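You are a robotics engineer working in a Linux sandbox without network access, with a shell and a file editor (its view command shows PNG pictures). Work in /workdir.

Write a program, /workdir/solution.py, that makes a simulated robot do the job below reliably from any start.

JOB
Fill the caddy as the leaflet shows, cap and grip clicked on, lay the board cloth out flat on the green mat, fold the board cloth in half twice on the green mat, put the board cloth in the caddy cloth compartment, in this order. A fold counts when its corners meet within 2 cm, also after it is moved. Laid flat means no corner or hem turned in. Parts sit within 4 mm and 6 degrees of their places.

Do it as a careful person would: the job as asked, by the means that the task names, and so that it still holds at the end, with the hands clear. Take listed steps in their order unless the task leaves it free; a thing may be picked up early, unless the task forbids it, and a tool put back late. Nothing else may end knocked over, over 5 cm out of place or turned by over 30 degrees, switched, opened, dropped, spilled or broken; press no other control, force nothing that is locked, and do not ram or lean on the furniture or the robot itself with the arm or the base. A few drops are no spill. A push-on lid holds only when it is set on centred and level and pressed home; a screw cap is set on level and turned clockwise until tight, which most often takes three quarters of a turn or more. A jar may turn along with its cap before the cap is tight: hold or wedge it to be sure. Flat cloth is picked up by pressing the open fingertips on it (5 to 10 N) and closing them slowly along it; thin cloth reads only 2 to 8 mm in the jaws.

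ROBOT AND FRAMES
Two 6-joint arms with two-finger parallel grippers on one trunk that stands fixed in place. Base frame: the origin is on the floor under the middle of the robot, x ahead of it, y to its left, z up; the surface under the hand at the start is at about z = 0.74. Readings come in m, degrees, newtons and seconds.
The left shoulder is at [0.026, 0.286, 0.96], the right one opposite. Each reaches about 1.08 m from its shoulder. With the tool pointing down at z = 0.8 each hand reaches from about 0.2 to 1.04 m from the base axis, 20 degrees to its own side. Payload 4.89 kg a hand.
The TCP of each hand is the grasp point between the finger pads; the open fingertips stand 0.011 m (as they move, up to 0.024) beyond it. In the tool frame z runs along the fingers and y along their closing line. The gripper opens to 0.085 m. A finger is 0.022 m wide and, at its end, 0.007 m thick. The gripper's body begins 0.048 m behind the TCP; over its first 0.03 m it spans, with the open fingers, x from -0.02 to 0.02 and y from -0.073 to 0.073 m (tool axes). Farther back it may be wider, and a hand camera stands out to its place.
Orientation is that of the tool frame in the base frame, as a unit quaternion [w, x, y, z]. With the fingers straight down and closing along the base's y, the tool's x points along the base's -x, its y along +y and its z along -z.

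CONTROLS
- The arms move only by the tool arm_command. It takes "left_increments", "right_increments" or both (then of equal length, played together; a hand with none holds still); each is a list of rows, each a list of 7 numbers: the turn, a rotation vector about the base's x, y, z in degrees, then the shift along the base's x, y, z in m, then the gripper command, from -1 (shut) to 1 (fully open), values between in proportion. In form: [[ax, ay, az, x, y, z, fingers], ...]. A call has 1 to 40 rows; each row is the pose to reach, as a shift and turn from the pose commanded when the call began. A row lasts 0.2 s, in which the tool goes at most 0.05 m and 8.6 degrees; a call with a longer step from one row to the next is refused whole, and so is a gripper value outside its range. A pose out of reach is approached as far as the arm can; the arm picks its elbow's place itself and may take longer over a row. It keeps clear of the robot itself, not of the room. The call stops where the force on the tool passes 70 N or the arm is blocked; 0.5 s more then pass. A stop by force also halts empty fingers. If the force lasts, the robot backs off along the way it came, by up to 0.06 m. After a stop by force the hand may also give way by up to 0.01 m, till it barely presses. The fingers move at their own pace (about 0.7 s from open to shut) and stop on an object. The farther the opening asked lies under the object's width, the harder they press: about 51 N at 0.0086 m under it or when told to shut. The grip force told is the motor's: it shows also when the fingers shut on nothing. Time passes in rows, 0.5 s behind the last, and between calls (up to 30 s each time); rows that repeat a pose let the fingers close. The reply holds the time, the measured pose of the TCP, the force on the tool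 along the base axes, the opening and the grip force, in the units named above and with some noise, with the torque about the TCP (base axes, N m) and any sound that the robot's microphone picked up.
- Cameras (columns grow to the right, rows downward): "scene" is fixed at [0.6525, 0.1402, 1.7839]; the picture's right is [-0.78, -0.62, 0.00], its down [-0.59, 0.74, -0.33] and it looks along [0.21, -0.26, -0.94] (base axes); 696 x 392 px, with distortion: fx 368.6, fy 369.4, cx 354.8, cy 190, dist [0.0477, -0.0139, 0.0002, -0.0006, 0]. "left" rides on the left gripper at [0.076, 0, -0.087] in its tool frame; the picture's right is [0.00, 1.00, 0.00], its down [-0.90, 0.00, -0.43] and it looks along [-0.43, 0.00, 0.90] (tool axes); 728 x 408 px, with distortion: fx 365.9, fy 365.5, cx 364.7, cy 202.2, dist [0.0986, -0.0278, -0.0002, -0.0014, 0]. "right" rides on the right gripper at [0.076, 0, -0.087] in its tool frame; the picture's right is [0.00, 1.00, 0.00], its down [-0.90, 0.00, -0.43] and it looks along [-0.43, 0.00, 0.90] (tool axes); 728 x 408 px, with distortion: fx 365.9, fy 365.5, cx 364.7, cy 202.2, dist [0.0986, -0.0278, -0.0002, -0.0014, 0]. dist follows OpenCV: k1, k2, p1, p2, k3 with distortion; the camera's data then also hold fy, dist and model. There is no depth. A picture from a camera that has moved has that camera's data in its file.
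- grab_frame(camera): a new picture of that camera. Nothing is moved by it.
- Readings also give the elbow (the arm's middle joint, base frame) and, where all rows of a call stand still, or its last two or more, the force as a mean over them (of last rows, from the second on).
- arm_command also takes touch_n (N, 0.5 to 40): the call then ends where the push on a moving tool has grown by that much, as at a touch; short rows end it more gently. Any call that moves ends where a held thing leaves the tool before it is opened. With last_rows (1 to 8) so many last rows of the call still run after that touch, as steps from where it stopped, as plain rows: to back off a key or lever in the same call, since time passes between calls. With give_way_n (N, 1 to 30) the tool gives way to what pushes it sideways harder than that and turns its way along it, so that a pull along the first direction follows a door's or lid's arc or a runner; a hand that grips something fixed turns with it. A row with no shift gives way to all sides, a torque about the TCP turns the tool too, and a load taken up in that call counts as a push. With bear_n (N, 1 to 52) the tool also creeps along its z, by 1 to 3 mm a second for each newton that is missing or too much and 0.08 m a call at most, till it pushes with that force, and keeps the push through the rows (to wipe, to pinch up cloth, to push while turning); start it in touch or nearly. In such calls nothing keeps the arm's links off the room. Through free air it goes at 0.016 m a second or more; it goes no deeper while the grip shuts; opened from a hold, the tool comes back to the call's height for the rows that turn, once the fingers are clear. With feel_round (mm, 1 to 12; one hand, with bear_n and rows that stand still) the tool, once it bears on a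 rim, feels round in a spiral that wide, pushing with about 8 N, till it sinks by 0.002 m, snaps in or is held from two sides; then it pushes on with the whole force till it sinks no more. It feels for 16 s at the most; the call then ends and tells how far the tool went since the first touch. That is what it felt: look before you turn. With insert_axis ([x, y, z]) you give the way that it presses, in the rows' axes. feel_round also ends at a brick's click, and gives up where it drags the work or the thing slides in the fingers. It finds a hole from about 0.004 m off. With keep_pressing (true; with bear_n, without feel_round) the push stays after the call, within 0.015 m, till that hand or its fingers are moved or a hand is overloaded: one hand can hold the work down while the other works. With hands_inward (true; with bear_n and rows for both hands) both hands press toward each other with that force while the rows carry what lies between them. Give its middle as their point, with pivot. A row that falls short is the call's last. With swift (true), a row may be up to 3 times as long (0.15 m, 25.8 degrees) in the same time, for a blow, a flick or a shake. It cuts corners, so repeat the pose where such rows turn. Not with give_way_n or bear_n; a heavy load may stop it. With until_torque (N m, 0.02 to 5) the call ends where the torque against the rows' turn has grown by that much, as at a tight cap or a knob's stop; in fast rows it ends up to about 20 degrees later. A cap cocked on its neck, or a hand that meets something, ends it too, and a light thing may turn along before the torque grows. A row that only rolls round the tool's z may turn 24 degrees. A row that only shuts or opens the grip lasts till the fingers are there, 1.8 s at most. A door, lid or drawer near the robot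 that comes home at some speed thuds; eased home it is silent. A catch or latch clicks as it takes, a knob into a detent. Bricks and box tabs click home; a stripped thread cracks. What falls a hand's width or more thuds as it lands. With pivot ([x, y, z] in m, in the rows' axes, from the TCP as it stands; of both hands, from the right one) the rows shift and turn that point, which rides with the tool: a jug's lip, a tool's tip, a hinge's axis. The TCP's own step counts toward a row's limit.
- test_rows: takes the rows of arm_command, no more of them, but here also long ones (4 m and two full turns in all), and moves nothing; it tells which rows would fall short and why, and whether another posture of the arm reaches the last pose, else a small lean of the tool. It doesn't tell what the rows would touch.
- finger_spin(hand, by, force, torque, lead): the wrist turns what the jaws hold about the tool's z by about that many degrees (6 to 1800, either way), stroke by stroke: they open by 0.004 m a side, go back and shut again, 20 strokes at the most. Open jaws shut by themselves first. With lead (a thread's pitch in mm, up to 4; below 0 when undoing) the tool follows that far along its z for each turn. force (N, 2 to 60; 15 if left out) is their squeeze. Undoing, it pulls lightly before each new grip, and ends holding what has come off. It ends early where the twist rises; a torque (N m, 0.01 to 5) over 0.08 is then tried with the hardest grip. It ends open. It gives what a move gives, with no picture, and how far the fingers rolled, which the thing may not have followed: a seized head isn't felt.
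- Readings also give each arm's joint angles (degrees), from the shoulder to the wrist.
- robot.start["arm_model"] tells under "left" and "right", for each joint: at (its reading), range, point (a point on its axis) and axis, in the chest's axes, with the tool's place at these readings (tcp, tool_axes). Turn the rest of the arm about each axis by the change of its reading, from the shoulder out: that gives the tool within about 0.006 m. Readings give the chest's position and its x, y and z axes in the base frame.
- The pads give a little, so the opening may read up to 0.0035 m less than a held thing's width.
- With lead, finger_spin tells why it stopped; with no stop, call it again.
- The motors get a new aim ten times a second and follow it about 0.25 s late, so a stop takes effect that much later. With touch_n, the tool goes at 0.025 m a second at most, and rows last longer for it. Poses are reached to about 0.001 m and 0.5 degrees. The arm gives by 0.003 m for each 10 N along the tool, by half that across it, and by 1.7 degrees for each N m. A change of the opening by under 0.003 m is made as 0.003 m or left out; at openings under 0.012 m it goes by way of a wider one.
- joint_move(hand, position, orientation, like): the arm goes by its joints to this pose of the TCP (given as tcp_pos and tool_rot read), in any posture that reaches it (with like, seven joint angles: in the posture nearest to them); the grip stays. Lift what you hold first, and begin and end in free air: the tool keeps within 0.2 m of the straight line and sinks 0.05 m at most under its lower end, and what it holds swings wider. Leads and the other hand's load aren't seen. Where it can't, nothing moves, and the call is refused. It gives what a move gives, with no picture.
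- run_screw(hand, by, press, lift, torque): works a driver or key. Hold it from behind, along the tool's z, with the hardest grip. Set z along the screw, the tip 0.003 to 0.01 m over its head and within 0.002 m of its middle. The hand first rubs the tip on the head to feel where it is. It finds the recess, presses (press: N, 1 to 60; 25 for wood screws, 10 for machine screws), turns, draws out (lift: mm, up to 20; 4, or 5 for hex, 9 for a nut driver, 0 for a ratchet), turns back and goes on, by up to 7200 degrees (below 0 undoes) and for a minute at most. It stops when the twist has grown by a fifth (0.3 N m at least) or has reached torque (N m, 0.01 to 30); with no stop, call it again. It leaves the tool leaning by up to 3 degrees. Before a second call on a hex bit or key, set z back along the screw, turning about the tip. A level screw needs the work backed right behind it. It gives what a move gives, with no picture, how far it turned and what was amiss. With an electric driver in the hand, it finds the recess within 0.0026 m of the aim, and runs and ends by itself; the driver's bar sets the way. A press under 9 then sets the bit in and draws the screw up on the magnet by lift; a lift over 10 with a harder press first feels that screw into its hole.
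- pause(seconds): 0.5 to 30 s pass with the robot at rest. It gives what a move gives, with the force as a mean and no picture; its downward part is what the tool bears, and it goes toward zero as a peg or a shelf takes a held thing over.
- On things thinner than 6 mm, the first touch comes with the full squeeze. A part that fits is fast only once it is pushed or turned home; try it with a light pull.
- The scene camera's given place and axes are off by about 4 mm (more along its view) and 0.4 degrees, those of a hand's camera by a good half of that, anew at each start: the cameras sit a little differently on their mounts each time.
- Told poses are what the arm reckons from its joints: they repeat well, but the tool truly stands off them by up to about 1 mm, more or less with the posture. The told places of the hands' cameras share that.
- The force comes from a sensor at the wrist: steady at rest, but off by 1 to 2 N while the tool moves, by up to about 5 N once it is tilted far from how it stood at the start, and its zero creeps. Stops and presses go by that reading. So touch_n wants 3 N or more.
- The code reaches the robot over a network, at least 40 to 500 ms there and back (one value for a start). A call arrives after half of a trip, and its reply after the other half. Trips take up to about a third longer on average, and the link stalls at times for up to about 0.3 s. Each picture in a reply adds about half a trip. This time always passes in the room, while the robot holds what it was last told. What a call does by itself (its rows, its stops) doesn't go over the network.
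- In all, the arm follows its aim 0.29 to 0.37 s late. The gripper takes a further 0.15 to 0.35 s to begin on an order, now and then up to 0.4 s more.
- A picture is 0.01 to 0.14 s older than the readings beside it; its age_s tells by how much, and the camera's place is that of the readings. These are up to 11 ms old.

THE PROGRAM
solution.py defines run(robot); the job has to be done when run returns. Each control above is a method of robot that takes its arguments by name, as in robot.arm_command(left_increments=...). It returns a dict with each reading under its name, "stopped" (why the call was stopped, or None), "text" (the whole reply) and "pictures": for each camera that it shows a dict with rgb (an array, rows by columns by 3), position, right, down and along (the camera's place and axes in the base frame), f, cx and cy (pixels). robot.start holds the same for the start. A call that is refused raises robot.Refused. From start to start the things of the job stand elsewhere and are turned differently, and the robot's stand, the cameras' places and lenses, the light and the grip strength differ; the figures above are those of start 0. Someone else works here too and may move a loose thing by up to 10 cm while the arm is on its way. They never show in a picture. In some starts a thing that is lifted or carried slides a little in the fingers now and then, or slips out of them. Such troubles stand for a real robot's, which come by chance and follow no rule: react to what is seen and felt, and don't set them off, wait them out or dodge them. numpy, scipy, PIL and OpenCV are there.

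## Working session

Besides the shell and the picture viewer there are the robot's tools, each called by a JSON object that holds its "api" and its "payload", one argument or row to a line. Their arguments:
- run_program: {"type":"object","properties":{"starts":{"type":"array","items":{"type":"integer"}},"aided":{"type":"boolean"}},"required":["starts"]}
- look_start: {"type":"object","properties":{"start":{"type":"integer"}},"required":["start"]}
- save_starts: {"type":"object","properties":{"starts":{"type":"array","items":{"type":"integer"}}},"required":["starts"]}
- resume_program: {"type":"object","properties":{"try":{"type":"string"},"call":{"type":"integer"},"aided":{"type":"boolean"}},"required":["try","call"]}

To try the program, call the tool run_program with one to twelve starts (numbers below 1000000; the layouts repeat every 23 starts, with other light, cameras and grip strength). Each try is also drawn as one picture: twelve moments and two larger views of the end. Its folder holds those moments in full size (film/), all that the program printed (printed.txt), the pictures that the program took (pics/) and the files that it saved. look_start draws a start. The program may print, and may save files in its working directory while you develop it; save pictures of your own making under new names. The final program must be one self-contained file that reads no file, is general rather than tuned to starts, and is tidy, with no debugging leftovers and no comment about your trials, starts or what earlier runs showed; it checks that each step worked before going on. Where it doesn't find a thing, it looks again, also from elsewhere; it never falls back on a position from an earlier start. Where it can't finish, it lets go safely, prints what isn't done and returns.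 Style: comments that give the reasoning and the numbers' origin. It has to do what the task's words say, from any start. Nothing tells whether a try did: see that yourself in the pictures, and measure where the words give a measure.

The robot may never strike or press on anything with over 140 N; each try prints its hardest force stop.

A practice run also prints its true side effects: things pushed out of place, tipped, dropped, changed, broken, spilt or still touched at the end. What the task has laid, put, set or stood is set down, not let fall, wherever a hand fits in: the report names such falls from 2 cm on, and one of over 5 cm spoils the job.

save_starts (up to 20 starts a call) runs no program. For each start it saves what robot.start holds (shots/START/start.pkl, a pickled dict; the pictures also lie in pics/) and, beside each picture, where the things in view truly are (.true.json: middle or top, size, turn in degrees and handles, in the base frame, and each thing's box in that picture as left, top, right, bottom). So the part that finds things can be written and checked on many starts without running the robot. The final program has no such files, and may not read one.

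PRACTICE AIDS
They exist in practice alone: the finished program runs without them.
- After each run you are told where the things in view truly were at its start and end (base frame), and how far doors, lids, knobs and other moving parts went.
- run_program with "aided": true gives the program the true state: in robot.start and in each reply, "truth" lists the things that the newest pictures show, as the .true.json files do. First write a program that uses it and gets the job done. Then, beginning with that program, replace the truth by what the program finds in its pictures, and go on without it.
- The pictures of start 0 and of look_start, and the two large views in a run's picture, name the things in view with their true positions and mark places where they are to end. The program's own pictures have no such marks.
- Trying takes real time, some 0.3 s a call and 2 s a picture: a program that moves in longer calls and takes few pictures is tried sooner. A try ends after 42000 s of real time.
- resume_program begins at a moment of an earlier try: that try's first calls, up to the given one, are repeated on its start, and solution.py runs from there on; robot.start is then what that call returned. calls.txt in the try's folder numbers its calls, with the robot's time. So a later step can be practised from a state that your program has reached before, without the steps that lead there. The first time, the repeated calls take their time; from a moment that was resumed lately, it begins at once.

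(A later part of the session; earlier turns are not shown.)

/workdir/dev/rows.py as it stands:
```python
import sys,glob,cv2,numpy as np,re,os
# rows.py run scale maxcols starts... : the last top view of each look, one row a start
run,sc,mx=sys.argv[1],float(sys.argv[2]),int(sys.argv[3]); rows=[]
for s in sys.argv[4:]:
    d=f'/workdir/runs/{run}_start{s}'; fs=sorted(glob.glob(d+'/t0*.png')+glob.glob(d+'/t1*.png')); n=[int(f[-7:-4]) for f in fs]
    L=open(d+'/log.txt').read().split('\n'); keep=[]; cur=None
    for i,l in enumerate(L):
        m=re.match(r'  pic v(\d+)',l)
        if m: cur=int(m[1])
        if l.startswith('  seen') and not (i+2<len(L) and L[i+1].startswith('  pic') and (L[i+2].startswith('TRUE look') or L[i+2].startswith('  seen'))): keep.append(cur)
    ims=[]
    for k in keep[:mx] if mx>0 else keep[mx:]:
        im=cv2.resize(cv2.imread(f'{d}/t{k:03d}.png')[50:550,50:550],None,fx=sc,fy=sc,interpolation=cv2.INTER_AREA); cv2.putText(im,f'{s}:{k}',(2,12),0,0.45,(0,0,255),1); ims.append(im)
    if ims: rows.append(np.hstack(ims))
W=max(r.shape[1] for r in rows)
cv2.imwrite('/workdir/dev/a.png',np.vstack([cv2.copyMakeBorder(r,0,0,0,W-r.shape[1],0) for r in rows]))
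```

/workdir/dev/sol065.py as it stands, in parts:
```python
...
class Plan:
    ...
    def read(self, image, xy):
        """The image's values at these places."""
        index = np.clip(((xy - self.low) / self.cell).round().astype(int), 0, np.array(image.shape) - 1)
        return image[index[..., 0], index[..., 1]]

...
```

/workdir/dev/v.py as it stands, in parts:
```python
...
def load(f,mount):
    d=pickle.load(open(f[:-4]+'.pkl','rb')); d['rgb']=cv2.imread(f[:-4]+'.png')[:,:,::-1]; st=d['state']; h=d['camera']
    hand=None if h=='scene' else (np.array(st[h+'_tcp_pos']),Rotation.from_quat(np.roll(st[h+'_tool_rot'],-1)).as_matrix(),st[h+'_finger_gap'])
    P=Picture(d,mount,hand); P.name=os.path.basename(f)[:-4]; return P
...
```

{"api": "run_program", "payload": {
  "starts": [2,3,5,8,10,13],
  "aided": true
}}

```text
start 2: the program ran to its end; ended at 597 s after 235 calls; force stops 0; side effects: none; picture: runs/074_start2/film.png
truly, at the start (base frame, m): kit caddy middle [0.76, -0.118, 0.759], turned -177.0 degrees; kit pen middle [0.945, -0.428, 0.812], turned -90.0 degrees; kit pen middle [0.945, -0.336, 0.812], turned -90.0 degrees; kit pen middle [0.945, -0.474, 0.812], turned -90.0 degrees; kit pen middle [0.945, -0.382, 0.812], turned -90.0 degrees; cleaner bottle middle [0.968, -0.253, 0.798], turned -42.0 degrees; eraser pad middle [0.825, -0.399, 0.751], turned -119.0 degrees; spray cap middle [1.024, -0.455, 0.755], turned 141.0 degrees; eraser grip middle [0.737, -0.581, 0.751], turned 166.0 degrees; board cloth middle [0.87, 0.356, 0.76], its own corners [[0.759, 0.319, 0.741], [0.872, 0.333, 0.741], [0.947, 0.454, 0.741], [0.874, 0.292, 0.742]], 23% lying open; green mat top [0.835, 0.108, 0.742], turned -90.0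 degrees; caddy cloth compartment top [0.758, -0.066, 0.746], turned -177.0 degrees
truly, at the end (base frame, m): kit caddy middle [0.754, -0.289, 0.758], turned -90.0 degrees; kit pen middle [0.945, -0.428, 0.812], turned -90.0 degrees; kit pen middle [0.945, -0.336, 0.812], turned -90.0 degrees; kit pen middle [0.945, -0.474, 0.812], turned -90.0 degrees; kit pen middle [0.945, -0.382, 0.812], turned -90.0 degrees; cleaner bottle middle [0.968, -0.253, 0.798], turned -42.0 degrees; eraser pad middle [0.826, -0.458, 0.751], turned -130.0 degrees; spray cap middle [1.024, -0.455, 0.755], turned 141.0 degrees; eraser grip middle [0.737, -0.581, 0.751], turned 166.0 degrees; board cloth middle [0.775, 0.034, 0.746], its own corners [[0.841, 0.107, 0.751], [0.848, 0.1, 0.755], [0.849, 0.1, 0.744], [0.836, 0.106, 0.744]], 27% lying open; green mat top [0.835, 0.108, 0.742], turned -90.0 degrees; caddy cloth compartment top [0.702, -0.289, 0.744], turned -90.0 degrees
FLAT 198
FOLD1 [0.007 0.014]
FOLD2 [0.084]
SPOILT
FLAT 498
FOLD1 [0.003 0.005]
FOLD2 [0.017]
SPOILT
TROUBLE the cloth is not folded and stowed

start 3: the program ran to its end; ended at 680 s after 253 calls; force stops 0; side effects: none; picture: runs/074_start3/film.png
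truly, at the start (base frame, m): kit caddy middle [0.765, -0.004, 0.76], turned -161.0 degrees; kit pen middle [0.945, -0.328, 0.812], turned -90.0 degrees; kit pen middle [0.945, -0.236, 0.812], turned -90.0 degrees; kit pen middle [0.945, -0.374, 0.812], turned -90.0 degrees; kit pen middle [0.945, -0.282, 0.812], turned -90.0 degrees; cleaner bottle middle [0.837, -0.258, 0.798], turned -160.0 degrees; eraser pad middle [0.697, -0.271, 0.751], turned -45.0 degrees; spray cap middle [1.033, -0.386, 0.755], turned -31.0 degrees; eraser grip middle [0.875, -0.49, 0.751], turned -152.0 degrees; board cloth middle [0.877, 0.426, 0.759], its own corners [[0.771, 0.399, 0.741], [0.873, 0.407, 0.741], [0.978, 0.521, 0.741], [0.863, 0.364, 0.743]], 26% lying open; green mat top [0.835, 0.208, 0.742], turned -90.0 degrees; caddy cloth compartment top [0.748, 0.046, 0.746], turned -161.0 degrees
truly, at the end (base frame, m): kit caddy middle [0.755, -0.186, 0.758], turned -90.0 degrees; kit pen middle [0.945, -0.328, 0.812], turned -90.0 degrees; kit pen middle [0.945, -0.236, 0.812], turned -90.0 degrees; kit pen middle [0.945, -0.374, 0.812], turned -90.0 degrees; kit pen middle [0.945, -0.282, 0.812], turned -90.0 degrees; cleaner bottle middle [0.884, -0.312, 0.798], turned 156.0 degrees; eraser pad middle [0.682, -0.357, 0.751], turned -19.0 degrees; spray cap middle [1.033, -0.386, 0.755], turned -31.0 degrees; eraser grip middle [0.875, -0.49, 0.751], turned -152.0 degrees; board cloth middle [0.776, 0.135, 0.746], its own corners [[0.847, 0.204, 0.753], [0.845, 0.201, 0.743], [0.85, 0.203, 0.745], [0.847, 0.206, 0.747]], 27% lying open; green mat top [0.835, 0.208, 0.742], turned -90.0 degrees; caddy cloth compartment top [0.703, -0.186, 0.744], turned -90.0 degrees
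FLAT 252
FOLD1 [0.004 0.006]
FOLD2 [0.014]
SPOILT
LOST [0.0] stopped in row 4 (left hand): the held thing left the tool; the commanded pose is now the measured one
FLAT 577
FOLD1 [0.003 0.006]
FOLD2 [0.011]
SPOILT
TROUBLE the cloth is not folded and stowed

start 5: the program ran to its end; ended at 483 s after 197 calls; force stops 2, the hardest at 119 N; side effects: none; picture: runs/074_start5/film.png
truly, at the start (base frame, m): kit caddy middle [0.852, -0.216, 0.759], turned 103.0 degrees; kit pen middle [0.945, -0.528, 0.812], turned -90.0 degrees; kit pen middle [0.945, -0.436, 0.812], turned -90.0 degrees; kit pen middle [0.945, -0.574, 0.812], turned -90.0 degrees; kit pen middle [0.945, -0.482, 0.812], turned -90.0 degrees; cleaner bottle middle [0.652, -0.519, 0.798], turned 86.0 degrees; eraser pad middle [0.814, -0.468, 0.751], turned 1.0 degrees; spray cap middle [0.998, -0.539, 0.755], turned -129.0 degrees; eraser grip middle [0.866, -0.66, 0.751], turned -68.0 degrees; board cloth middle [0.836, 0.192, 0.763], its own corners [[0.731, 0.125, 0.745], [0.826, 0.184, 0.741], [0.894, 0.309, 0.743], [0.846, 0.125, 0.743]], 22% lying open; green mat top [0.835, 0.008, 0.742], turned -90.0 degrees; caddy cloth compartment top [0.903, -0.204, 0.746], turned 103.0 degrees
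truly, at the end (base frame, m): kit caddy middle [0.757, -0.3, 0.758], turned -90.0 degrees; kit pen middle [0.945, -0.528, 0.812], turned -90.0 degrees; kit pen middle [0.945, -0.436, 0.812], turned -90.0 degrees; kit pen middle [0.945, -0.574, 0.812], turned -90.0 degrees; kit pen middle [0.945, -0.482, 0.812], turned -90.0 degrees; cleaner bottle middle [0.674, -0.548, 0.798], turned 51.0 degrees; eraser pad middle [0.974, -0.327, 0.751], turned 10.0 degrees; spray cap middle [0.998, -0.539, 0.755], turned -129.0 degrees; eraser grip middle [0.866, -0.66, 0.751], turned -68.0 degrees; board cloth middle [0.759, 0.013, 0.756], its own corners [[0.865, -0.085, 0.756], [0.798, 0.05, 0.743], [0.743, 0.012, 0.743], [0.84, -0.032, 0.743]], 34% lying open; green mat top [0.835, 0.008, 0.742], turned -90.0 degrees; caddy cloth compartment top [0.705, -0.3, 0.744], turned -90.0 degrees
FLAT 279
FOLD1 [0.005 0.014]
FOLD2 [0.016]
SPOILT
TROUBLE the left hand was stopped on its way

start 8: the program ran to its end; ended at 1453 s after 553 calls; force stops 0; side effects: none; picture: runs/074_start8/film.png
truly, at the start (base frame, m): kit caddy middle [0.857, -0.108, 0.76], turned -107.0 degrees; kit pen middle [0.945, -0.478, 0.812], turned -90.0 degrees; kit pen middle [0.945, -0.386, 0.812], turned -90.0 degrees; kit pen middle [0.945, -0.524, 0.812], turned -90.0 degrees; kit pen middle [0.945, -0.432, 0.812], turned -90.0 degrees; cleaner bottle middle [1.132, -0.404, 0.798], turned -61.0 degrees; eraser pad middle [0.755, -0.52, 0.751], turned 29.0 degrees; spray cap middle [1.059, -0.447, 0.755], turned 28.0 degrees; eraser grip middle [0.825, -0.339, 0.751], turned -177.0 degrees; board cloth middle [0.848, 0.242, 0.762], its own corners [[0.76, 0.172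, 0.743], [0.847, 0.232, 0.742], [0.898, 0.363, 0.741], [0.854, 0.18, 0.743]], 25% lying open; green mat top [0.835, 0.058, 0.742], turned -90.0 degrees; caddy cloth compartment top [0.807, -0.093, 0.746], turned -107.0 degrees
truly, at the end (base frame, m): kit caddy middle [0.756, -0.3, 0.758], turned -90.0 degrees; kit pen middle [0.945, -0.478, 0.812], turned -90.0 degrees; kit pen middle [0.945, -0.386, 0.812], turned -90.0 degrees; kit pen middle [0.945, -0.524, 0.812], turned -90.0 degrees; kit pen middle [0.945, -0.432, 0.812], turned -90.0 degrees; cleaner bottle middle [1.132, -0.404, 0.798], turned -61.0 degrees; eraser pad middle [0.755, -0.522, 0.751], turned 28.0 degrees; spray cap middle [1.059, -0.447, 0.755], turned 28.0 degrees; eraser grip middle [0.812, -0.457, 0.751], turned 165.0 degrees; board cloth middle [0.777, 0.024, 0.749], its own corners [[0.852, 0.078, 0.747], [0.83, 0.092, 0.758], [0.849, 0.098, 0.752], [0.85, 0.093, 0.745]], 26% lying open; green mat top [0.835, 0.058, 0.742], turned -90.0 degrees; caddy cloth compartment top [0.704, -0.3, 0.744], turned -90.0 degrees
FLAT 662
FOLD1 [0.005 0.013]
FOLD2 [0.016]
SPOILT
LOST [0.0] stopped in row 4 (left hand): the held thing left the tool; the commanded pose is now the measured one
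FLAT 1356
FOLD1 [0.008 0.012]
FOLD2 [0.028]
SPOILT
TROUBLE the cloth is not folded and stowed

start 10: the program ran to its end; ended at 1213 s after 396 calls; force stops 0; side effects: none; picture: runs/074_start10/film.png
truly, at the start (base frame, m): kit caddy middle [0.822, -0.1, 0.76], turned -106.0 degrees; kit pen middle [0.945, -0.428, 0.812], turned -90.0 degrees; kit pen middle [0.945, -0.336, 0.812], turned -90.0 degrees; kit pen middle [0.945, -0.474, 0.812], turned -90.0 degrees; kit pen middle [0.945, -0.382, 0.812], turned -90.0 degrees; cleaner bottle middle [1.066, -0.397, 0.798], turned -2.0 degrees; eraser pad middle [0.779, -0.343, 0.751], turned 131.0 degrees; spray cap middle [0.922, -0.547, 0.755], turned 94.0 degrees; eraser grip middle [0.724, -0.5, 0.751], turned -1.0 degrees; board cloth middle [0.864, 0.332, 0.757], its own corners [[0.749, 0.325, 0.741], [0.843, 0.33, 0.741], [0.994, 0.404, 0.741], [0.862, 0.266, 0.743]], 27% lying open; green mat top [0.835, 0.108, 0.742], turned -90.0 degrees; caddy cloth compartment top [0.772, -0.085, 0.746], turned -106.0 degrees
truly, at the end (base frame, m): kit caddy middle [0.756, -0.288, 0.758], turned -90.0 degrees; kit pen middle [0.945, -0.428, 0.812], turned -90.0 degrees; kit pen middle [0.945, -0.336, 0.812], turned -90.0 degrees; kit pen middle [0.945, -0.474, 0.812], turned -90.0 degrees; kit pen middle [0.945, -0.382, 0.812], turned -90.0 degrees; cleaner bottle middle [1.066, -0.397, 0.798], turned -2.0 degrees; eraser pad middle [0.783, -0.417, 0.751], turned 180.0 degrees; spray cap middle [0.922, -0.547, 0.755], turned 94.0 degrees; eraser grip middle [0.724, -0.5, 0.751], turned -1.0 degrees; board cloth middle [0.777, 0.057, 0.76], its own corners [[0.828, 0.059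, 0.767], [0.666, -0.049, 0.744], [0.738, 0.173, 0.743], [0.812, 0.048, 0.76]], 30% lying open; green mat top [0.835, 0.108, 0.742], turned -90.0 degrees; caddy cloth compartment top [0.704, -0.287, 0.744], turned -90.0 degrees
FLAT 314
FOLD1 [0.005 0.01 ]
FOLD2 [0.013]
SPOILT
LOST [0.0] stopped in row 4 (right hand): the held thing left the tool; the commanded pose is now the measured one
TROUBLE the cloth does not lie flat

start 13: the program ran to its end; ended at 1163 s after 373 calls; force stops 0; side effects: none; picture: runs/074_start13/film.png
truly, at the start (base frame, m): kit caddy middle [0.765, -0.077, 0.76], turned -157.0 degrees; kit pen middle [0.945, -0.428, 0.812], turned -90.0 degrees; kit pen middle [0.945, -0.336, 0.812], turned -90.0 degrees; kit pen middle [0.945, -0.474, 0.812], turned -90.0 degrees; kit pen middle [0.945, -0.382, 0.812], turned -90.0 degrees; cleaner bottle middle [0.974, -0.558, 0.798], turned 176.0 degrees; eraser pad middle [0.7, -0.323, 0.751], turned -18.0 degrees; spray cap middle [0.797, -0.525, 0.755], turned -133.0 degrees; eraser grip middle [0.837, -0.413, 0.751], turned 146.0 degrees; board cloth middle [0.836, 0.305, 0.762], its own corners [[0.749, 0.251, 0.743], [0.848, 0.287, 0.741], [0.877, 0.395, 0.743], [0.868, 0.23, 0.743]], 19% lying open; green mat top [0.835, 0.108, 0.742], turned -90.0 degrees; caddy cloth compartment top [0.744, -0.029, 0.746], turned -157.0 degrees
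truly, at the end (base frame, m): kit caddy middle [0.754, -0.292, 0.758], turned -90.0 degrees; kit pen middle [0.945, -0.428, 0.812], turned -90.0 degrees; kit pen middle [0.945, -0.336, 0.812], turned -90.0 degrees; kit pen middle [0.945, -0.474, 0.812], turned -90.0 degrees; kit pen middle [0.945, -0.382, 0.812], turned -90.0 degrees; cleaner bottle middle [0.974, -0.558, 0.798], turned 176.0 degrees; eraser pad middle [0.676, -0.451, 0.751], turned -36.0 degrees; spray cap middle [0.797, -0.525, 0.755], turned -133.0 degrees; eraser grip middle [0.884, -0.456, 0.751], turned 112.0 degrees; board cloth middle [0.826, 0.101, 0.754], its own corners [[0.92, 0.261, 0.743], [0.921, 0.117, 0.743], [0.751, -0.041, 0.743], [0.847, 0.056, 0.761]], 37% lying open; green mat top [0.835, 0.108, 0.742], turned -90.0 degrees; caddy cloth compartment top [0.702, -0.292, 0.744], turned -90.0 degrees
FLAT 248
FOLD1 [0.004 0.007]
FOLD2 [0.012]
SPOILT
LOST [0.0] stopped in row 4 (left hand): the held thing left the tool; the commanded pose is now the measured one
TROUBLE the cloth does not lie flat
```

```bash
cd /workdir; grep -v "  pic" runs/074_start3/log.txt | cut -c1-230 | grep -A7 "^FOLD2" | head -12; echo; grep -v "  pic" runs/074_start5/log.txt | cut -c1-230 | grep -B6 -A3 "passed its limit"; grep -A1 "^FOLD2" runs/074_start*/log.txt | grep -v FOLD2 | cut -c1-200
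```

```text
FOLD2 [0.014]
   ! 345.4000 right hand out of reach, approached as far as the arm can: row 13 (row 13: the arm would meet the other arm; short by 0.031 m and 4.0 degrees)
SPOILT
TRUE look 358 [[0.849, 0.196, 0.756], [0.845, 0.201, 0.743], [0.849, 0.201, 0.745], [0.848, 0.199, 0.755]] open 0.2700 top 0.7560 pairs [3, 4, 10, 12, 13, 14]
  seen area 0.0219 quad [[0.699, 0.058], [0.701, 0.206], [0.853, 0.199], [0.846, 0.055]] sides [148 152 145 147] missing [4 4 3 1]
  pinched [('left', [0.836, 0.1835, 0.7459], 0.0025)]
open out left [0.8503 0.1991] [0.7064 0.3912]
TRUE look 382 [[0.688, 0.408, 0.756], [0.834, 0.195, 0.743], [0.84, 0.199, 0.744], [0.836, 0.251, 0.743]] open 0.2700 top 0.7800 pairs [7, 52, 56, 216, 259, 259]
--
FOLD2 [0.011]
   ! 672.1000 right hand out of reach, approached as far as the arm can: row 13 (row 13: the arm would meet the other arm; short by 0.034 m and 5.0 degrees)
SPOILT

   ! 472.7000 left hand out of reach, approached as far as the arm can: row 1 (row 1: the arm would meet the other arm; short by 0.012 m and 2.0 degrees)
TRUE look 473 [[0.865, -0.085, 0.756], [0.798, 0.05, 0.743], [0.743, 0.012, 0.743], [0.84, -0.032, 0.743]] open 0.3400 top 0.7820 pairs [60, 67, 92, 107, 151, 156]
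  seen area 0.0173 quad [[0.723, -0.169], [0.744, -0.013], [0.794, 0.075], [0.863, -0.055]] sides [157 102 148 181] missing [65  0  3  4]
   ! 474.6000 right hand out of reach, approached as far as the arm can: row 1 (row 1: the arm would meet the other arm; short by 0.023 m and 2.0 degrees)
   ! 478.0000 left hand out of reach, approached as far as the arm can: row 4 (row 4: joint 3 at its end (1 is at the shoulder); short by 0.021 m and 0.0 degrees)
   ! 480.6000 right hand out of reach, approached as far as the arm can: row 1 (row 1: the arm would meet the other arm; short by 0.026 m and 2.0 degrees)
   ! 480.6000 stopped in row 2 (left hand): the force on the tool passed its limit at 119 N (the readings are from after the stop) (hand on the other arm); the commanded pose is now the measured one
   ! 481.5000 right hand out of reach, approached as far as the arm can: row 1 (row 1: the arm would meet the other arm; short by 0.03 m and 2.0 degrees)
   ! 482.2000 left hand out of reach, approached as far as the arm can: row 1 (row 1: the arm would meet the other arm; short by 0.006 m and 2.0 degrees)
   ! 482.2000 stopped in row 1 (left hand): the force on the tool passed its limit at 98 N (the readings are from after the stop) (hand on the other arm); the commanded pose is now the measured one
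   ! 483.3000 left hand out of reach, approached as far as the arm can: row 1 (row 1: the arm would meet the other arm; short by 0.019 m and 2.0 degrees)
   ! 483.3000 right hand out of reach, approached as far as the arm can: row 1 (row 1: the arm would meet the other arm; short by 0.021 m and 2.0 degrees)
   ! 483.3000 stopped in row 1 (right hand): the arm was blocked (forearm on the other arm); the commanded pose is now the measured one
runs/074_start10/log.txt-   ! 412.1000 right hand out of reach, approached as far as the arm can: row 12 (row 12: the arm would meet the other arm; short by 0.004 m and 1.0 degrees)
--
runs/074_start13/log.txt-   ! 339.9000 right hand out of reach, approached as far as the arm can: row 12 (row 12: the arm would meet the other arm; short by 0.035 m and 6.0 degrees)
--
runs/074_start2/log.txt-   ! 291.2000 right hand out of reach, approached as far as the arm can: row 12 (row 12: the arm would meet the other arm; short by 0.004 m and 1.0 degrees)
--
runs/074_start2/log.txt-   ! 589.1000 right hand out of reach, approached as far as the arm can: row 12 (row 12: the arm would meet the other arm; short by 0.004 m and 1.0 degrees)
--
runs/074_start3/log.txt-   ! 345.4000 right hand out of reach, approached as far as the arm can: row 13 (row 13: the arm would meet the other arm; short by 0.031 m and 4.0 degrees)
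--
runs/074_start3/log.txt-   ! 672.1000 right hand out of reach, approached as far as the arm can: row 13 (row 13: the arm would meet the other arm; short by 0.034 m and 5.0 degrees)
--
runs/074_start5/log.txt-   ! 364.8000 right hand out of reach, approached as far as the arm can: row 12 (row 12: the arm would meet the other arm; short by 0.005 m and 1.0 degrees)
--
runs/074_start8/log.txt-   ! 756.0000 right hand out of reach, approached as far as the arm can: row 12 (row 12: the arm would meet the other arm; short by 0.031 m and 5.0 degrees)
--
runs/074_start8/log.txt-   ! 1444.2000 right hand out of reach, approached as far as the arm can: row 12 (row 12: the arm would meet the other arm; short by 0.033 m and 6.0 degrees)
```

```bash
cd /workdir; python3 dev/rows.py 074 0.2 -24 5 10 13 8
```

```text
(no output)
```

View /workdir/dev/a.png

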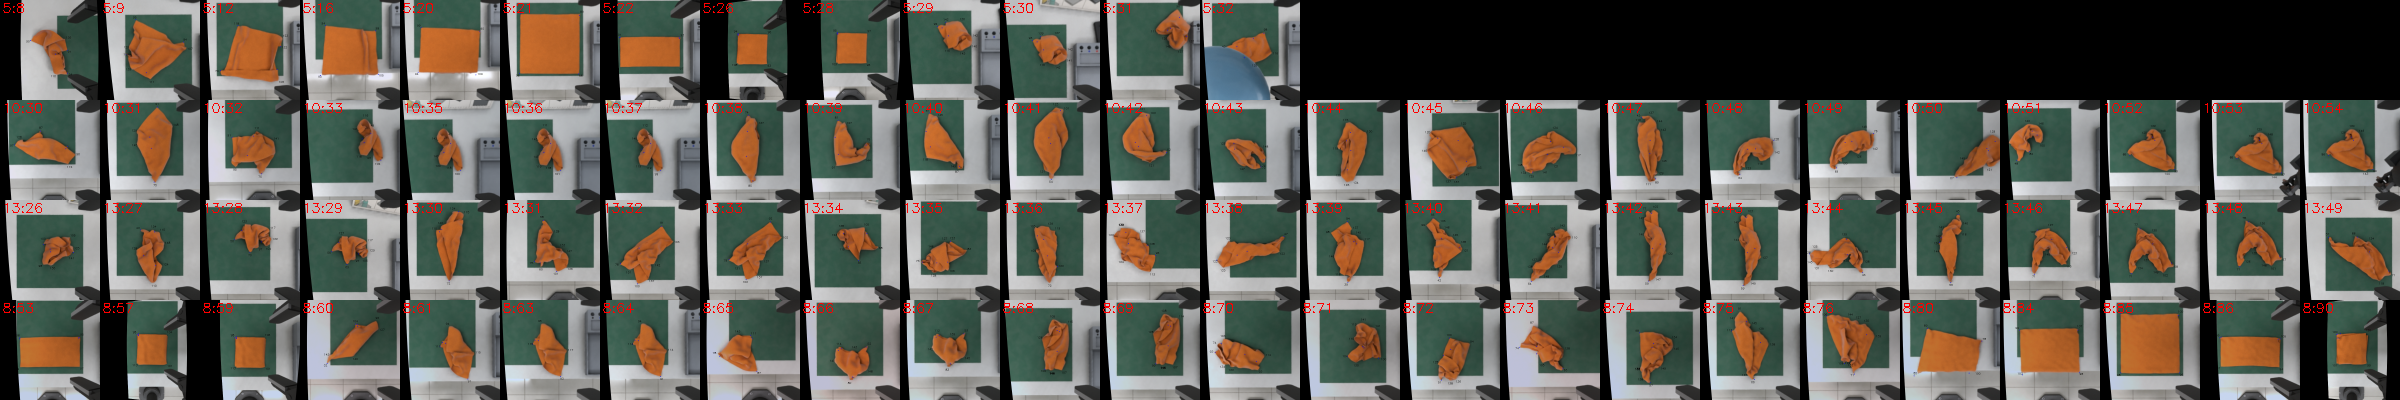

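```bash
cd /workdir; grep -v "  pic\|TRUE" runs/074_start5/log.txt | cut -c1-200 | grep -A26 "^SPOILT" | head -34; python3 - <<'E'
import pickle,glob
for f in sorted(glob.glob('/workdir/runs/074_start5/v03*.pkl')):
    d=pickle.load(open(f,'rb'))['state']; print(f[-14:], d['time'], d['left_tcp_pos'], d['right_tcp_pos'], d['left_joint angles'], d['right_joint angles'])
E
```

```text
SPOILT
   ! 368.5000 left hand out of reach, approached as far as the arm can: row 6 (row 6: joint 3 at its end (1 is at the shoulder); short by 0.019 m and 0.0 degrees)
  seen area 0.0222 quad [[0.7, -0.052], [0.699, 0.098], [0.851, 0.089], [0.848, -0.057]] sides [150 153 146 148] missing [2 6 1 2]
  pinched [('left', [0.7168, -0.0368, 0.7446], 0.0023)]
open out left [ 0.7023 -0.0532] [ 0.8655 -0.1222]
  seen area 0.0162 quad [[0.85, -0.188], [0.819, -0.066], [0.936, 0.023], [0.963, -0.089]] sides [126 147 115 150] missing [31 10 15  2]
   ! 413.8000 right hand out of reach, approached as far as the arm can: row 14 (row 14: the arm would meet the other arm; short by 0.024 m and 2.0 degrees)
   ! 417.1000 left hand out of reach, approached as far as the arm can: row 3 (row 3: joint 3 at its end (1 is at the shoulder); short by 0.011 m and 0.0 degrees)
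  seen area 0.0163 quad [[0.849, -0.189], [0.819, -0.066], [0.936, 0.023], [0.964, -0.088]] sides [127 147 114 153] missing [31 10 15  3]
  pinched [('right', [0.8603, -0.1372, 0.7452], 0.0032)]
shake out
   ! 434.3000 left hand out of reach, approached as far as the arm can: row 2 (row 2: joint 3 at its end (1 is at the shoulder); short by 0.023 m and 0.0 degrees)
   more tilt 0.9600 0.0078 1.1500 30 16
   ! 436.3000 right hand out of reach, approached as far as the arm can: row 6 (row 6: the arm would meet the other arm; short by 0.01 m and 0.0 degrees)
   more tilt 0.9400 0.0078 1.0800 30 4
   ! 437.2000 right hand out of reach, approached as far as the arm can: row 1 (row 1: the arm would meet the other arm; short by 0.012 m and 4.0 degrees)
   ! 439.9000 left hand out of reach, approached as far as the arm can: row 1 (row 1: joint 3 at its end (1 is at the shoulder); short by 0.006 m and 0.0 degrees)
   ! 439.9000 right hand out of reach, approached as far as the arm can: row 1 (row 1: the arm would meet the other arm; short by 0.004 m and 0.0 degrees)
  seen area 0.0181 quad [[0.763, -0.144], [0.863, -0.054], [1.019, -0.117], [0.881, -0.183]] sides [134 168 153 124] missing [25  4 40  2]
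  pinched [('right', [0.8811, -0.0448, 0.7453], 0.0059)]
open out right [ 0.8759 -0.024 ] [0.68   0.0764]
   ! 470.8000 right hand out of reach, approached as far as the arm can: row 1 (row 1: the arm would meet the other arm; short by 0.011 m and 1.0 degrees)
   ! 470.8000 stopped in row 1 (left hand): the arm was blocked (arm near the other arm); the commanded pose is now the measured one
   ! 471.7000 right hand out of reach, approached as far as the arm can: row 1 (row 1: the arm would meet the other arm; short by 0.021 m and 2.0 degrees)
   ! 472.7000 left hand out of reach, approached as far as the arm can: row 1 (row 1: the arm would meet the other arm; short by 0.012 m and 2.0 degrees)
  seen area 0.0173 quad [[0.723, -0.169], [0.744, -0.013], [0.794, 0.075], [0.863, -0.055]] sides [157 102 148 181] missing [65  0  3  4]
   ! 474.6000 right hand out of reach, approached as far as the arm can: row 1 (row 1: the arm would meet the other arm; short by 0.023 m and 2.0 degrees)
/v030_left.pkl 420.7 [0.7678, -0.0449, 1.1344] [0.5502, -0.45, 1.0194] [29.0, 52.1, 0.0, 19.3, 81.1, 107.0, -59.3] [-19.3, 0.0, 0.0, 108.3, 108.4, 90.0, -19.3]
/v031_left.pkl 443.1 [0.7179, 0.0019, 1.1498] [0.5493, -0.4506, 1.0201] [27.9, 45.4, 0.0, 26.5, 72.4, 107.2, -60.7] [-19.5, -0.2, 0.0, 108.5, 108.5, 89.9, -19.6]
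/v032_left.pkl 472.7 [0.716, 0.0014, 1.1499] [0.6775, 0.0681, 0.8953] [28.0, 45.0, 0.0, 27.2, 72.7, 107.2, -60.6] [28.5, 45.2, 0.0, 63.0, 108.5, 89.8, 55.2]
```

View /workdir/runs/074_start5/film.png

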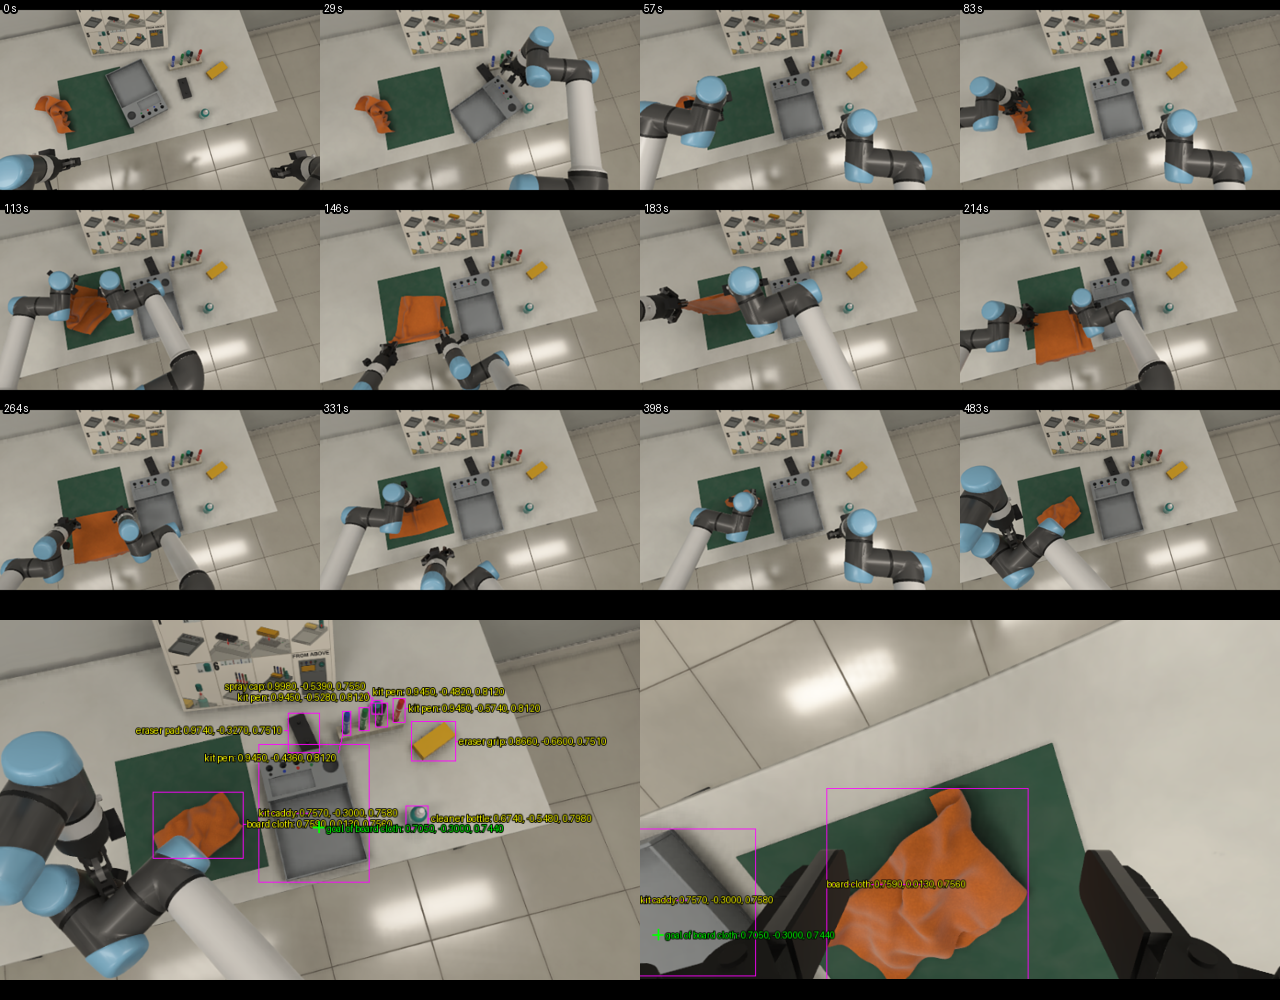

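```bash
cd /workdir; for s in 2 3 5 8 10 13; do grep "TRUE fold1\|TRUE pinched\|TRUE turned\|TRUE fold2" runs/074_start$s/log.txt | sed 's/ open.*pairs/ /; s/TRUE //; s/0\.//g; s/, / /g' | cut -c1-150; grep -B2 "TRUE pinched" runs/074_start$s/log.txt | grep "^  pinched" | cut -c1-70;  done
```

```text
fold1 231 [[83 -043 743] [834 255 743] [831 261 743] [826 -036 755]]  [7 14 291 297 298 304]
pinched 264 [[824 -043 743] [827 255 745] [836 24 744] [828 -019 756]]  [18 28 259 274 283 298]
turned 272 [[815 03 743] [807 028 743] [881 089 763] [903 087 767]]  [8 22 91 98 108 115]
fold2 288 [[815 03 743] [805 025 746] [841 101 745] [844 09 751]]  [12 13 67 76 76 84]
fold1 531 [[834 -041 751] [831 -038 749] [833 254 743] [834 257 744]]  [3 5 292 295 295 298]
pinched 563 [[834 -026 747] [836 -024 746] [84 237 743] [838 239 744]]  [3 3 261 263 263 265]
turned 571 [[895 106 778] [905 099 77] [893 103 765] [87 099 774]]  [13 14 15 25 26 35]
fold2 586 [[841 107 751] [848 1 755] [849 1 744] [836 106 744]]  [9 11 11 13 14 17]
  pinched [('right', [0.7044, 0.1095, 0.7476], 0.0054)]
  pinched [('right', [0.7058, 0.1093, 0.7471], 0.0048)]
fold1 286 [[833 058 75] [833 356 745] [828 358 743] [834 061 748]]  [4 6 295 297 298 300]
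pinched 316 [[832 076 75] [833 34 745] [835 342 743] [838 078 751]]  [3 6 262 264 264 266]
turned 326 [[888 193 767] [865 196 766] [873 204 765] [887 196 765]]  [4 11 16 19 22 23]
fold2 342 [[849 196 756] [845 201 743] [849 201 745] [848 199 755]]  [3 4 10 12 13 14]
fold1 608 [[828 055 748] [834 353 745] [835 355 743] [831 057 743]]  [3 6 296 298 298 300]
pinched 642 [[832 068 748] [837 336 745] [84 338 743] [837 074 744]]  [4 9 262 264 268 270]
turned 653 [[9 204 772] [879 195 765] [88 205 764] [89 207 769]]  [10 11 11 17 22 24]
fold2 668 [[847 204 753] [845 201 743] [85 203 745] [847 206 747]]  [5 6 6 7 9 11]
  pinched [('right', [0.7074, 0.2067, 0.748], 0.0025)]
  pinched [('right', [0.7064, 0.2046, 0.748], 0.0068)]
fold1 307 [[828 -14 757] [833 156 747] [834 158 743] [835 -139 745]]  [5 14 295 296 297 298]
pinched 338 [[831 -122 757] [836 137 747] [839 141 743] [838 -122 744]]  [6 15 259 259 263 263]
turned 347 [[913 09 778] [879 094 773] [889 094 765] [897 095 768]]  [9 13 19 20 28 35]
fold2 361 [[846 088 759] [845 088 743] [851 09 745] [85 092 748]]  [4 7 8 12 15 16]
  pinched [('right', [0.7034, 0.0077, 0.7476], 0.0023)]
fold1 696 [[833 -088 755] [831 208 744] [826 208 743] [83 -086 743]]  [5 13 294 294 296 296]
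pinched 729 [[832 -071 752] [834 193 745] [834 193 743] [838 -071 746]]  [2 8 264 264 264 264]
turned 738 [[919 091 779] [868 083 766] [883 092 764] [885 095 773]]  [10 18 22 35 39 53]
fold2 752 [[843 09 759] [845 089 743] [851 089 745] [848 096 749]]  [6 9 10 13 16 16]
fold1 1384 [[832 208 746] [824 -083 754] [826 -093 747] [835 201 747]]  [8 12 284 291 294 301]
pinched 1417 [[834 191 746] [83 -064 754] [837 -075 747] [842 185 747]]  [10 15 249 255 260 266]
turned 1426 [[877 077 757] [903 095 79] [897 1 77] [89 094 765]]  [10 21 23 28 33 46]
fold2 1441 [[852 078 747] [83 092 758] [849 098 752] [85 093 745]]  [9 15 21 21 24 28]
  pinched [('right', [0.703, 0.0586, 0.7491], 0.0061)]
  pinched [('right', [0.7077, 0.0587, 0.7488], 0.0071)]
fold1 345 [[83 -044 743] [835 251 743] [833 256 744] [831 -034 743]]  [5 10 285 290 295 300]
pinched 383 [[838 -028 743] [843 234 743] [84 237 744] [831 -017 745]]  [4 13 251 254 262 265]
turned 393 [[893 1 768] [883 101 765] [872 096 771] [902 094 783]]  [10 13 18 22 27 32]
fold2 408 [[847 108 744] [846 102 743] [837 104 743] [837 101 748]]  [6 6 9 10 11 13]
  pinched [('right', [0.706, 0.1073, 0.7476], 0.0076)]
fold1 279 [[832 257 75] [834 256 743] [833 -04 743] [832 -041 747]]  [4 7 296 297 297 298]
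pinched 310 [[831 243 75] [835 241 743] [838 -023 743] [833 -021 747]]  [7 8 262 264 264 266]
turned 320 [[848 092 774] [872 1 767] [89 104 766] [896 094 77]]  [12 18 25 26 44 48]
fold2 336 [[841 098 743] [847 097 744] [849 103 746] [848 093 751]]  [6 7 8 10 11 12]
  pinched [('right', [0.7083, 0.1112, 0.7475], 0.0025)]
```

```bash
cd /workdir; python3 - <<'E'
import glob,re,cv2,numpy as np
ims=[]
for s in (2,3,5,8,10,13):
    d=f'/workdir/runs/074_start{s}'; L=open(d+'/log.txt').read().split('\n'); cur=None; last=None
    for l in L:
        m=re.match(r'  pic (v\d+_\w+)',l)
        if m: cur=m[1]
        if l.startswith('  seen'): last=cur
        if l.startswith('FOLD2'):
            im=cv2.imread(f'{d}/{last}.png')[0:300,215:515].copy(); cv2.putText(im,f'{s} {l}',(3,14),0,0.5,(0,0,255),1); ims.append(im)
while len(ims)%5: ims.append(ims[0]*0)
cv2.imwrite('dev/a.png',np.vstack([np.hstack(ims[k:k+5]) for k in range(0,len(ims),5)]))
E
```

```text
(no output)
```

View /workdir/dev/a.png

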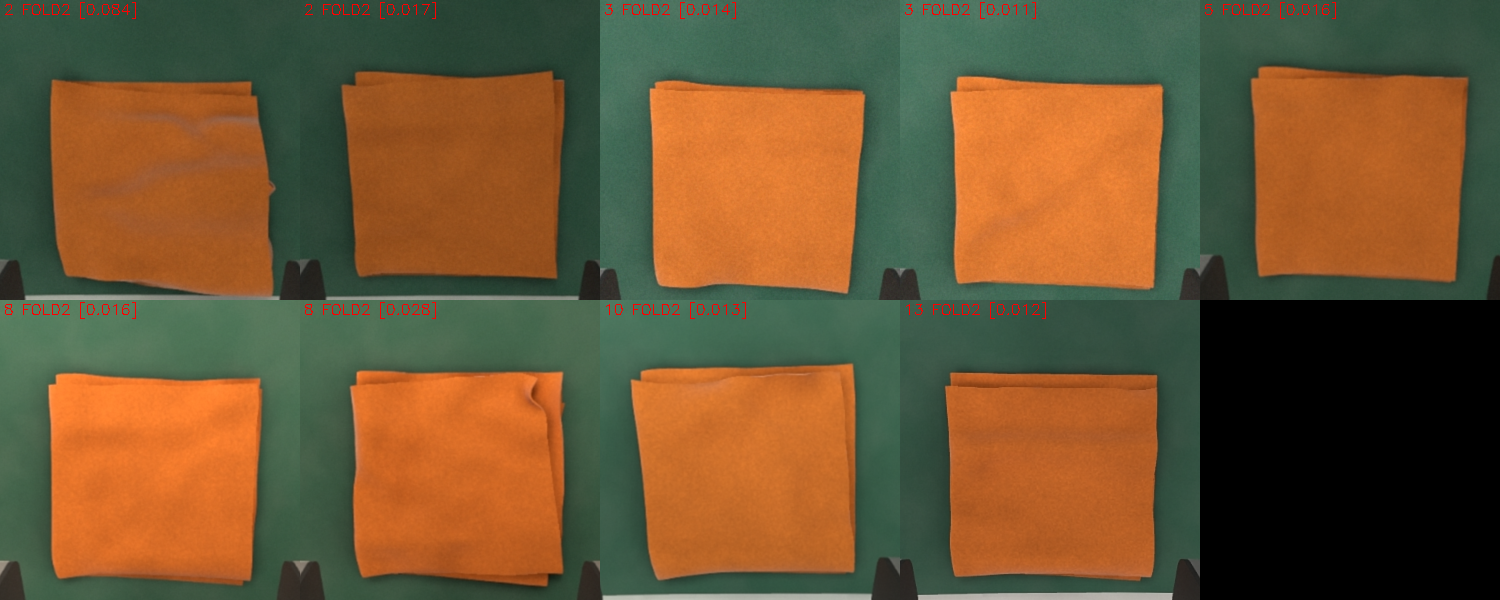

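```bash
cd /workdir; grep "TRUE" runs/074_start5/log.txt | sed 's/ open.*top/ /; s/pairs.*//; s/TRUE //; s/0\.//g; s/, / /g' | head -14; grep "pinched \[" runs/074_start5/log.txt | head -6; python3 - <<'E'
import cv2,numpy as np
ims=[]
for f in ['runs/074_start5/v020_left.png','runs/074_start5/v021_left.png','runs/074_start5/v022_left.png']:
    im=cv2.imread(f).astype(np.float32)[:, 160:560]; r=im[...,2]; m=(r>im[...,1]*1.4)
    g=np.clip((r/np.median(r[m])-1)*6*128+128,0,255); g[~m]=0
    ims.append(cv2.resize(g,None,fx=1.3,fy=1.3))
cv2.imwrite('dev/a.png',np.hstack(ims))
E
```

```text
look 76 [[731 125 745] [826 184 741] [894 309 743] [846 125 743]]  8090 
look 108 [[726 069 747] [818 17 769] [991 121 743] [879 -118 744]]  7920 
hanging 137 [[822 -152 887] [79 103 838] [814 156 1.064] [813 -136 1.052]]  1.1040 
look 154 [[798 -147 743] [902 067 743] [678 154 751] [683 -129 747]]  7820 
hanging 183 [[794 -103 1.042] [786 149 1.09] [806 125 8] [77 -133 821]]  1.0950 
look 202 [[575 -14 67] [569 15 689] [819 124 743] [792 -127 745]]  7760 
look 204 [[575 -14 67] [569 15 689] [819 124 743] [792 -127 745]]  7760 
hanging 238 [[792 -147 827] [793 144 817] [807 155 1.056] [818 -139 1.058]]  1.0830 
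look 257 [[779 -155 754] [799 139 745] [576 154 668] [563 -135 653]]  7540 
look 259 [[779 -155 754] [799 139 745] [576 154 668] [563 -135 653]]  7540 
look 279 [[954 -14 755] [961 155 745] [664 159 743] [661 -137 743]]  7550 
look 307 [[828 -14 757] [833 156 747] [834 158 743] [835 -139 745]]  7570 
fold1 307 [[828 -14 757] [833 156 747] [834 158 743] [835 -139 745]]  7570 
back 318 [[83 -136 757] [833 151 747] [834 158 743] [835 -139 744]]  7570 
  pinched [('left', [0.8595, 0.146, 0.7443], 0.0023)]
  pinched [('left', [0.9506, 0.1031, 0.7451], 0.0023), ('right', [0.8434, -0.0799, 0.7453], 0.0065)]
  pinched [('left', [0.871, 0.0342, 0.7437], 0.0016), ('right', [0.8305, -0.1185, 0.7451], 0.0023)]
  pinched [('left', [0.7862, 0.1068, 0.7446], 0.002), ('right', [0.7632, -0.1057, 0.7449], 0.002)]
  pinched [('left', [0.8123, 0.1351, 0.7441], 0.0023), ('right', [0.8102, -0.1184, 0.7446], 0.0023)]
  pinched [('left', [0.8394, 0.0082, 0.7429], 0.0023)][ WARN:0@0.073] global loadsave.cpp:1063 imwrite_ Unsupported depth image for selected encoder is fallbacked to CV_8U.
```

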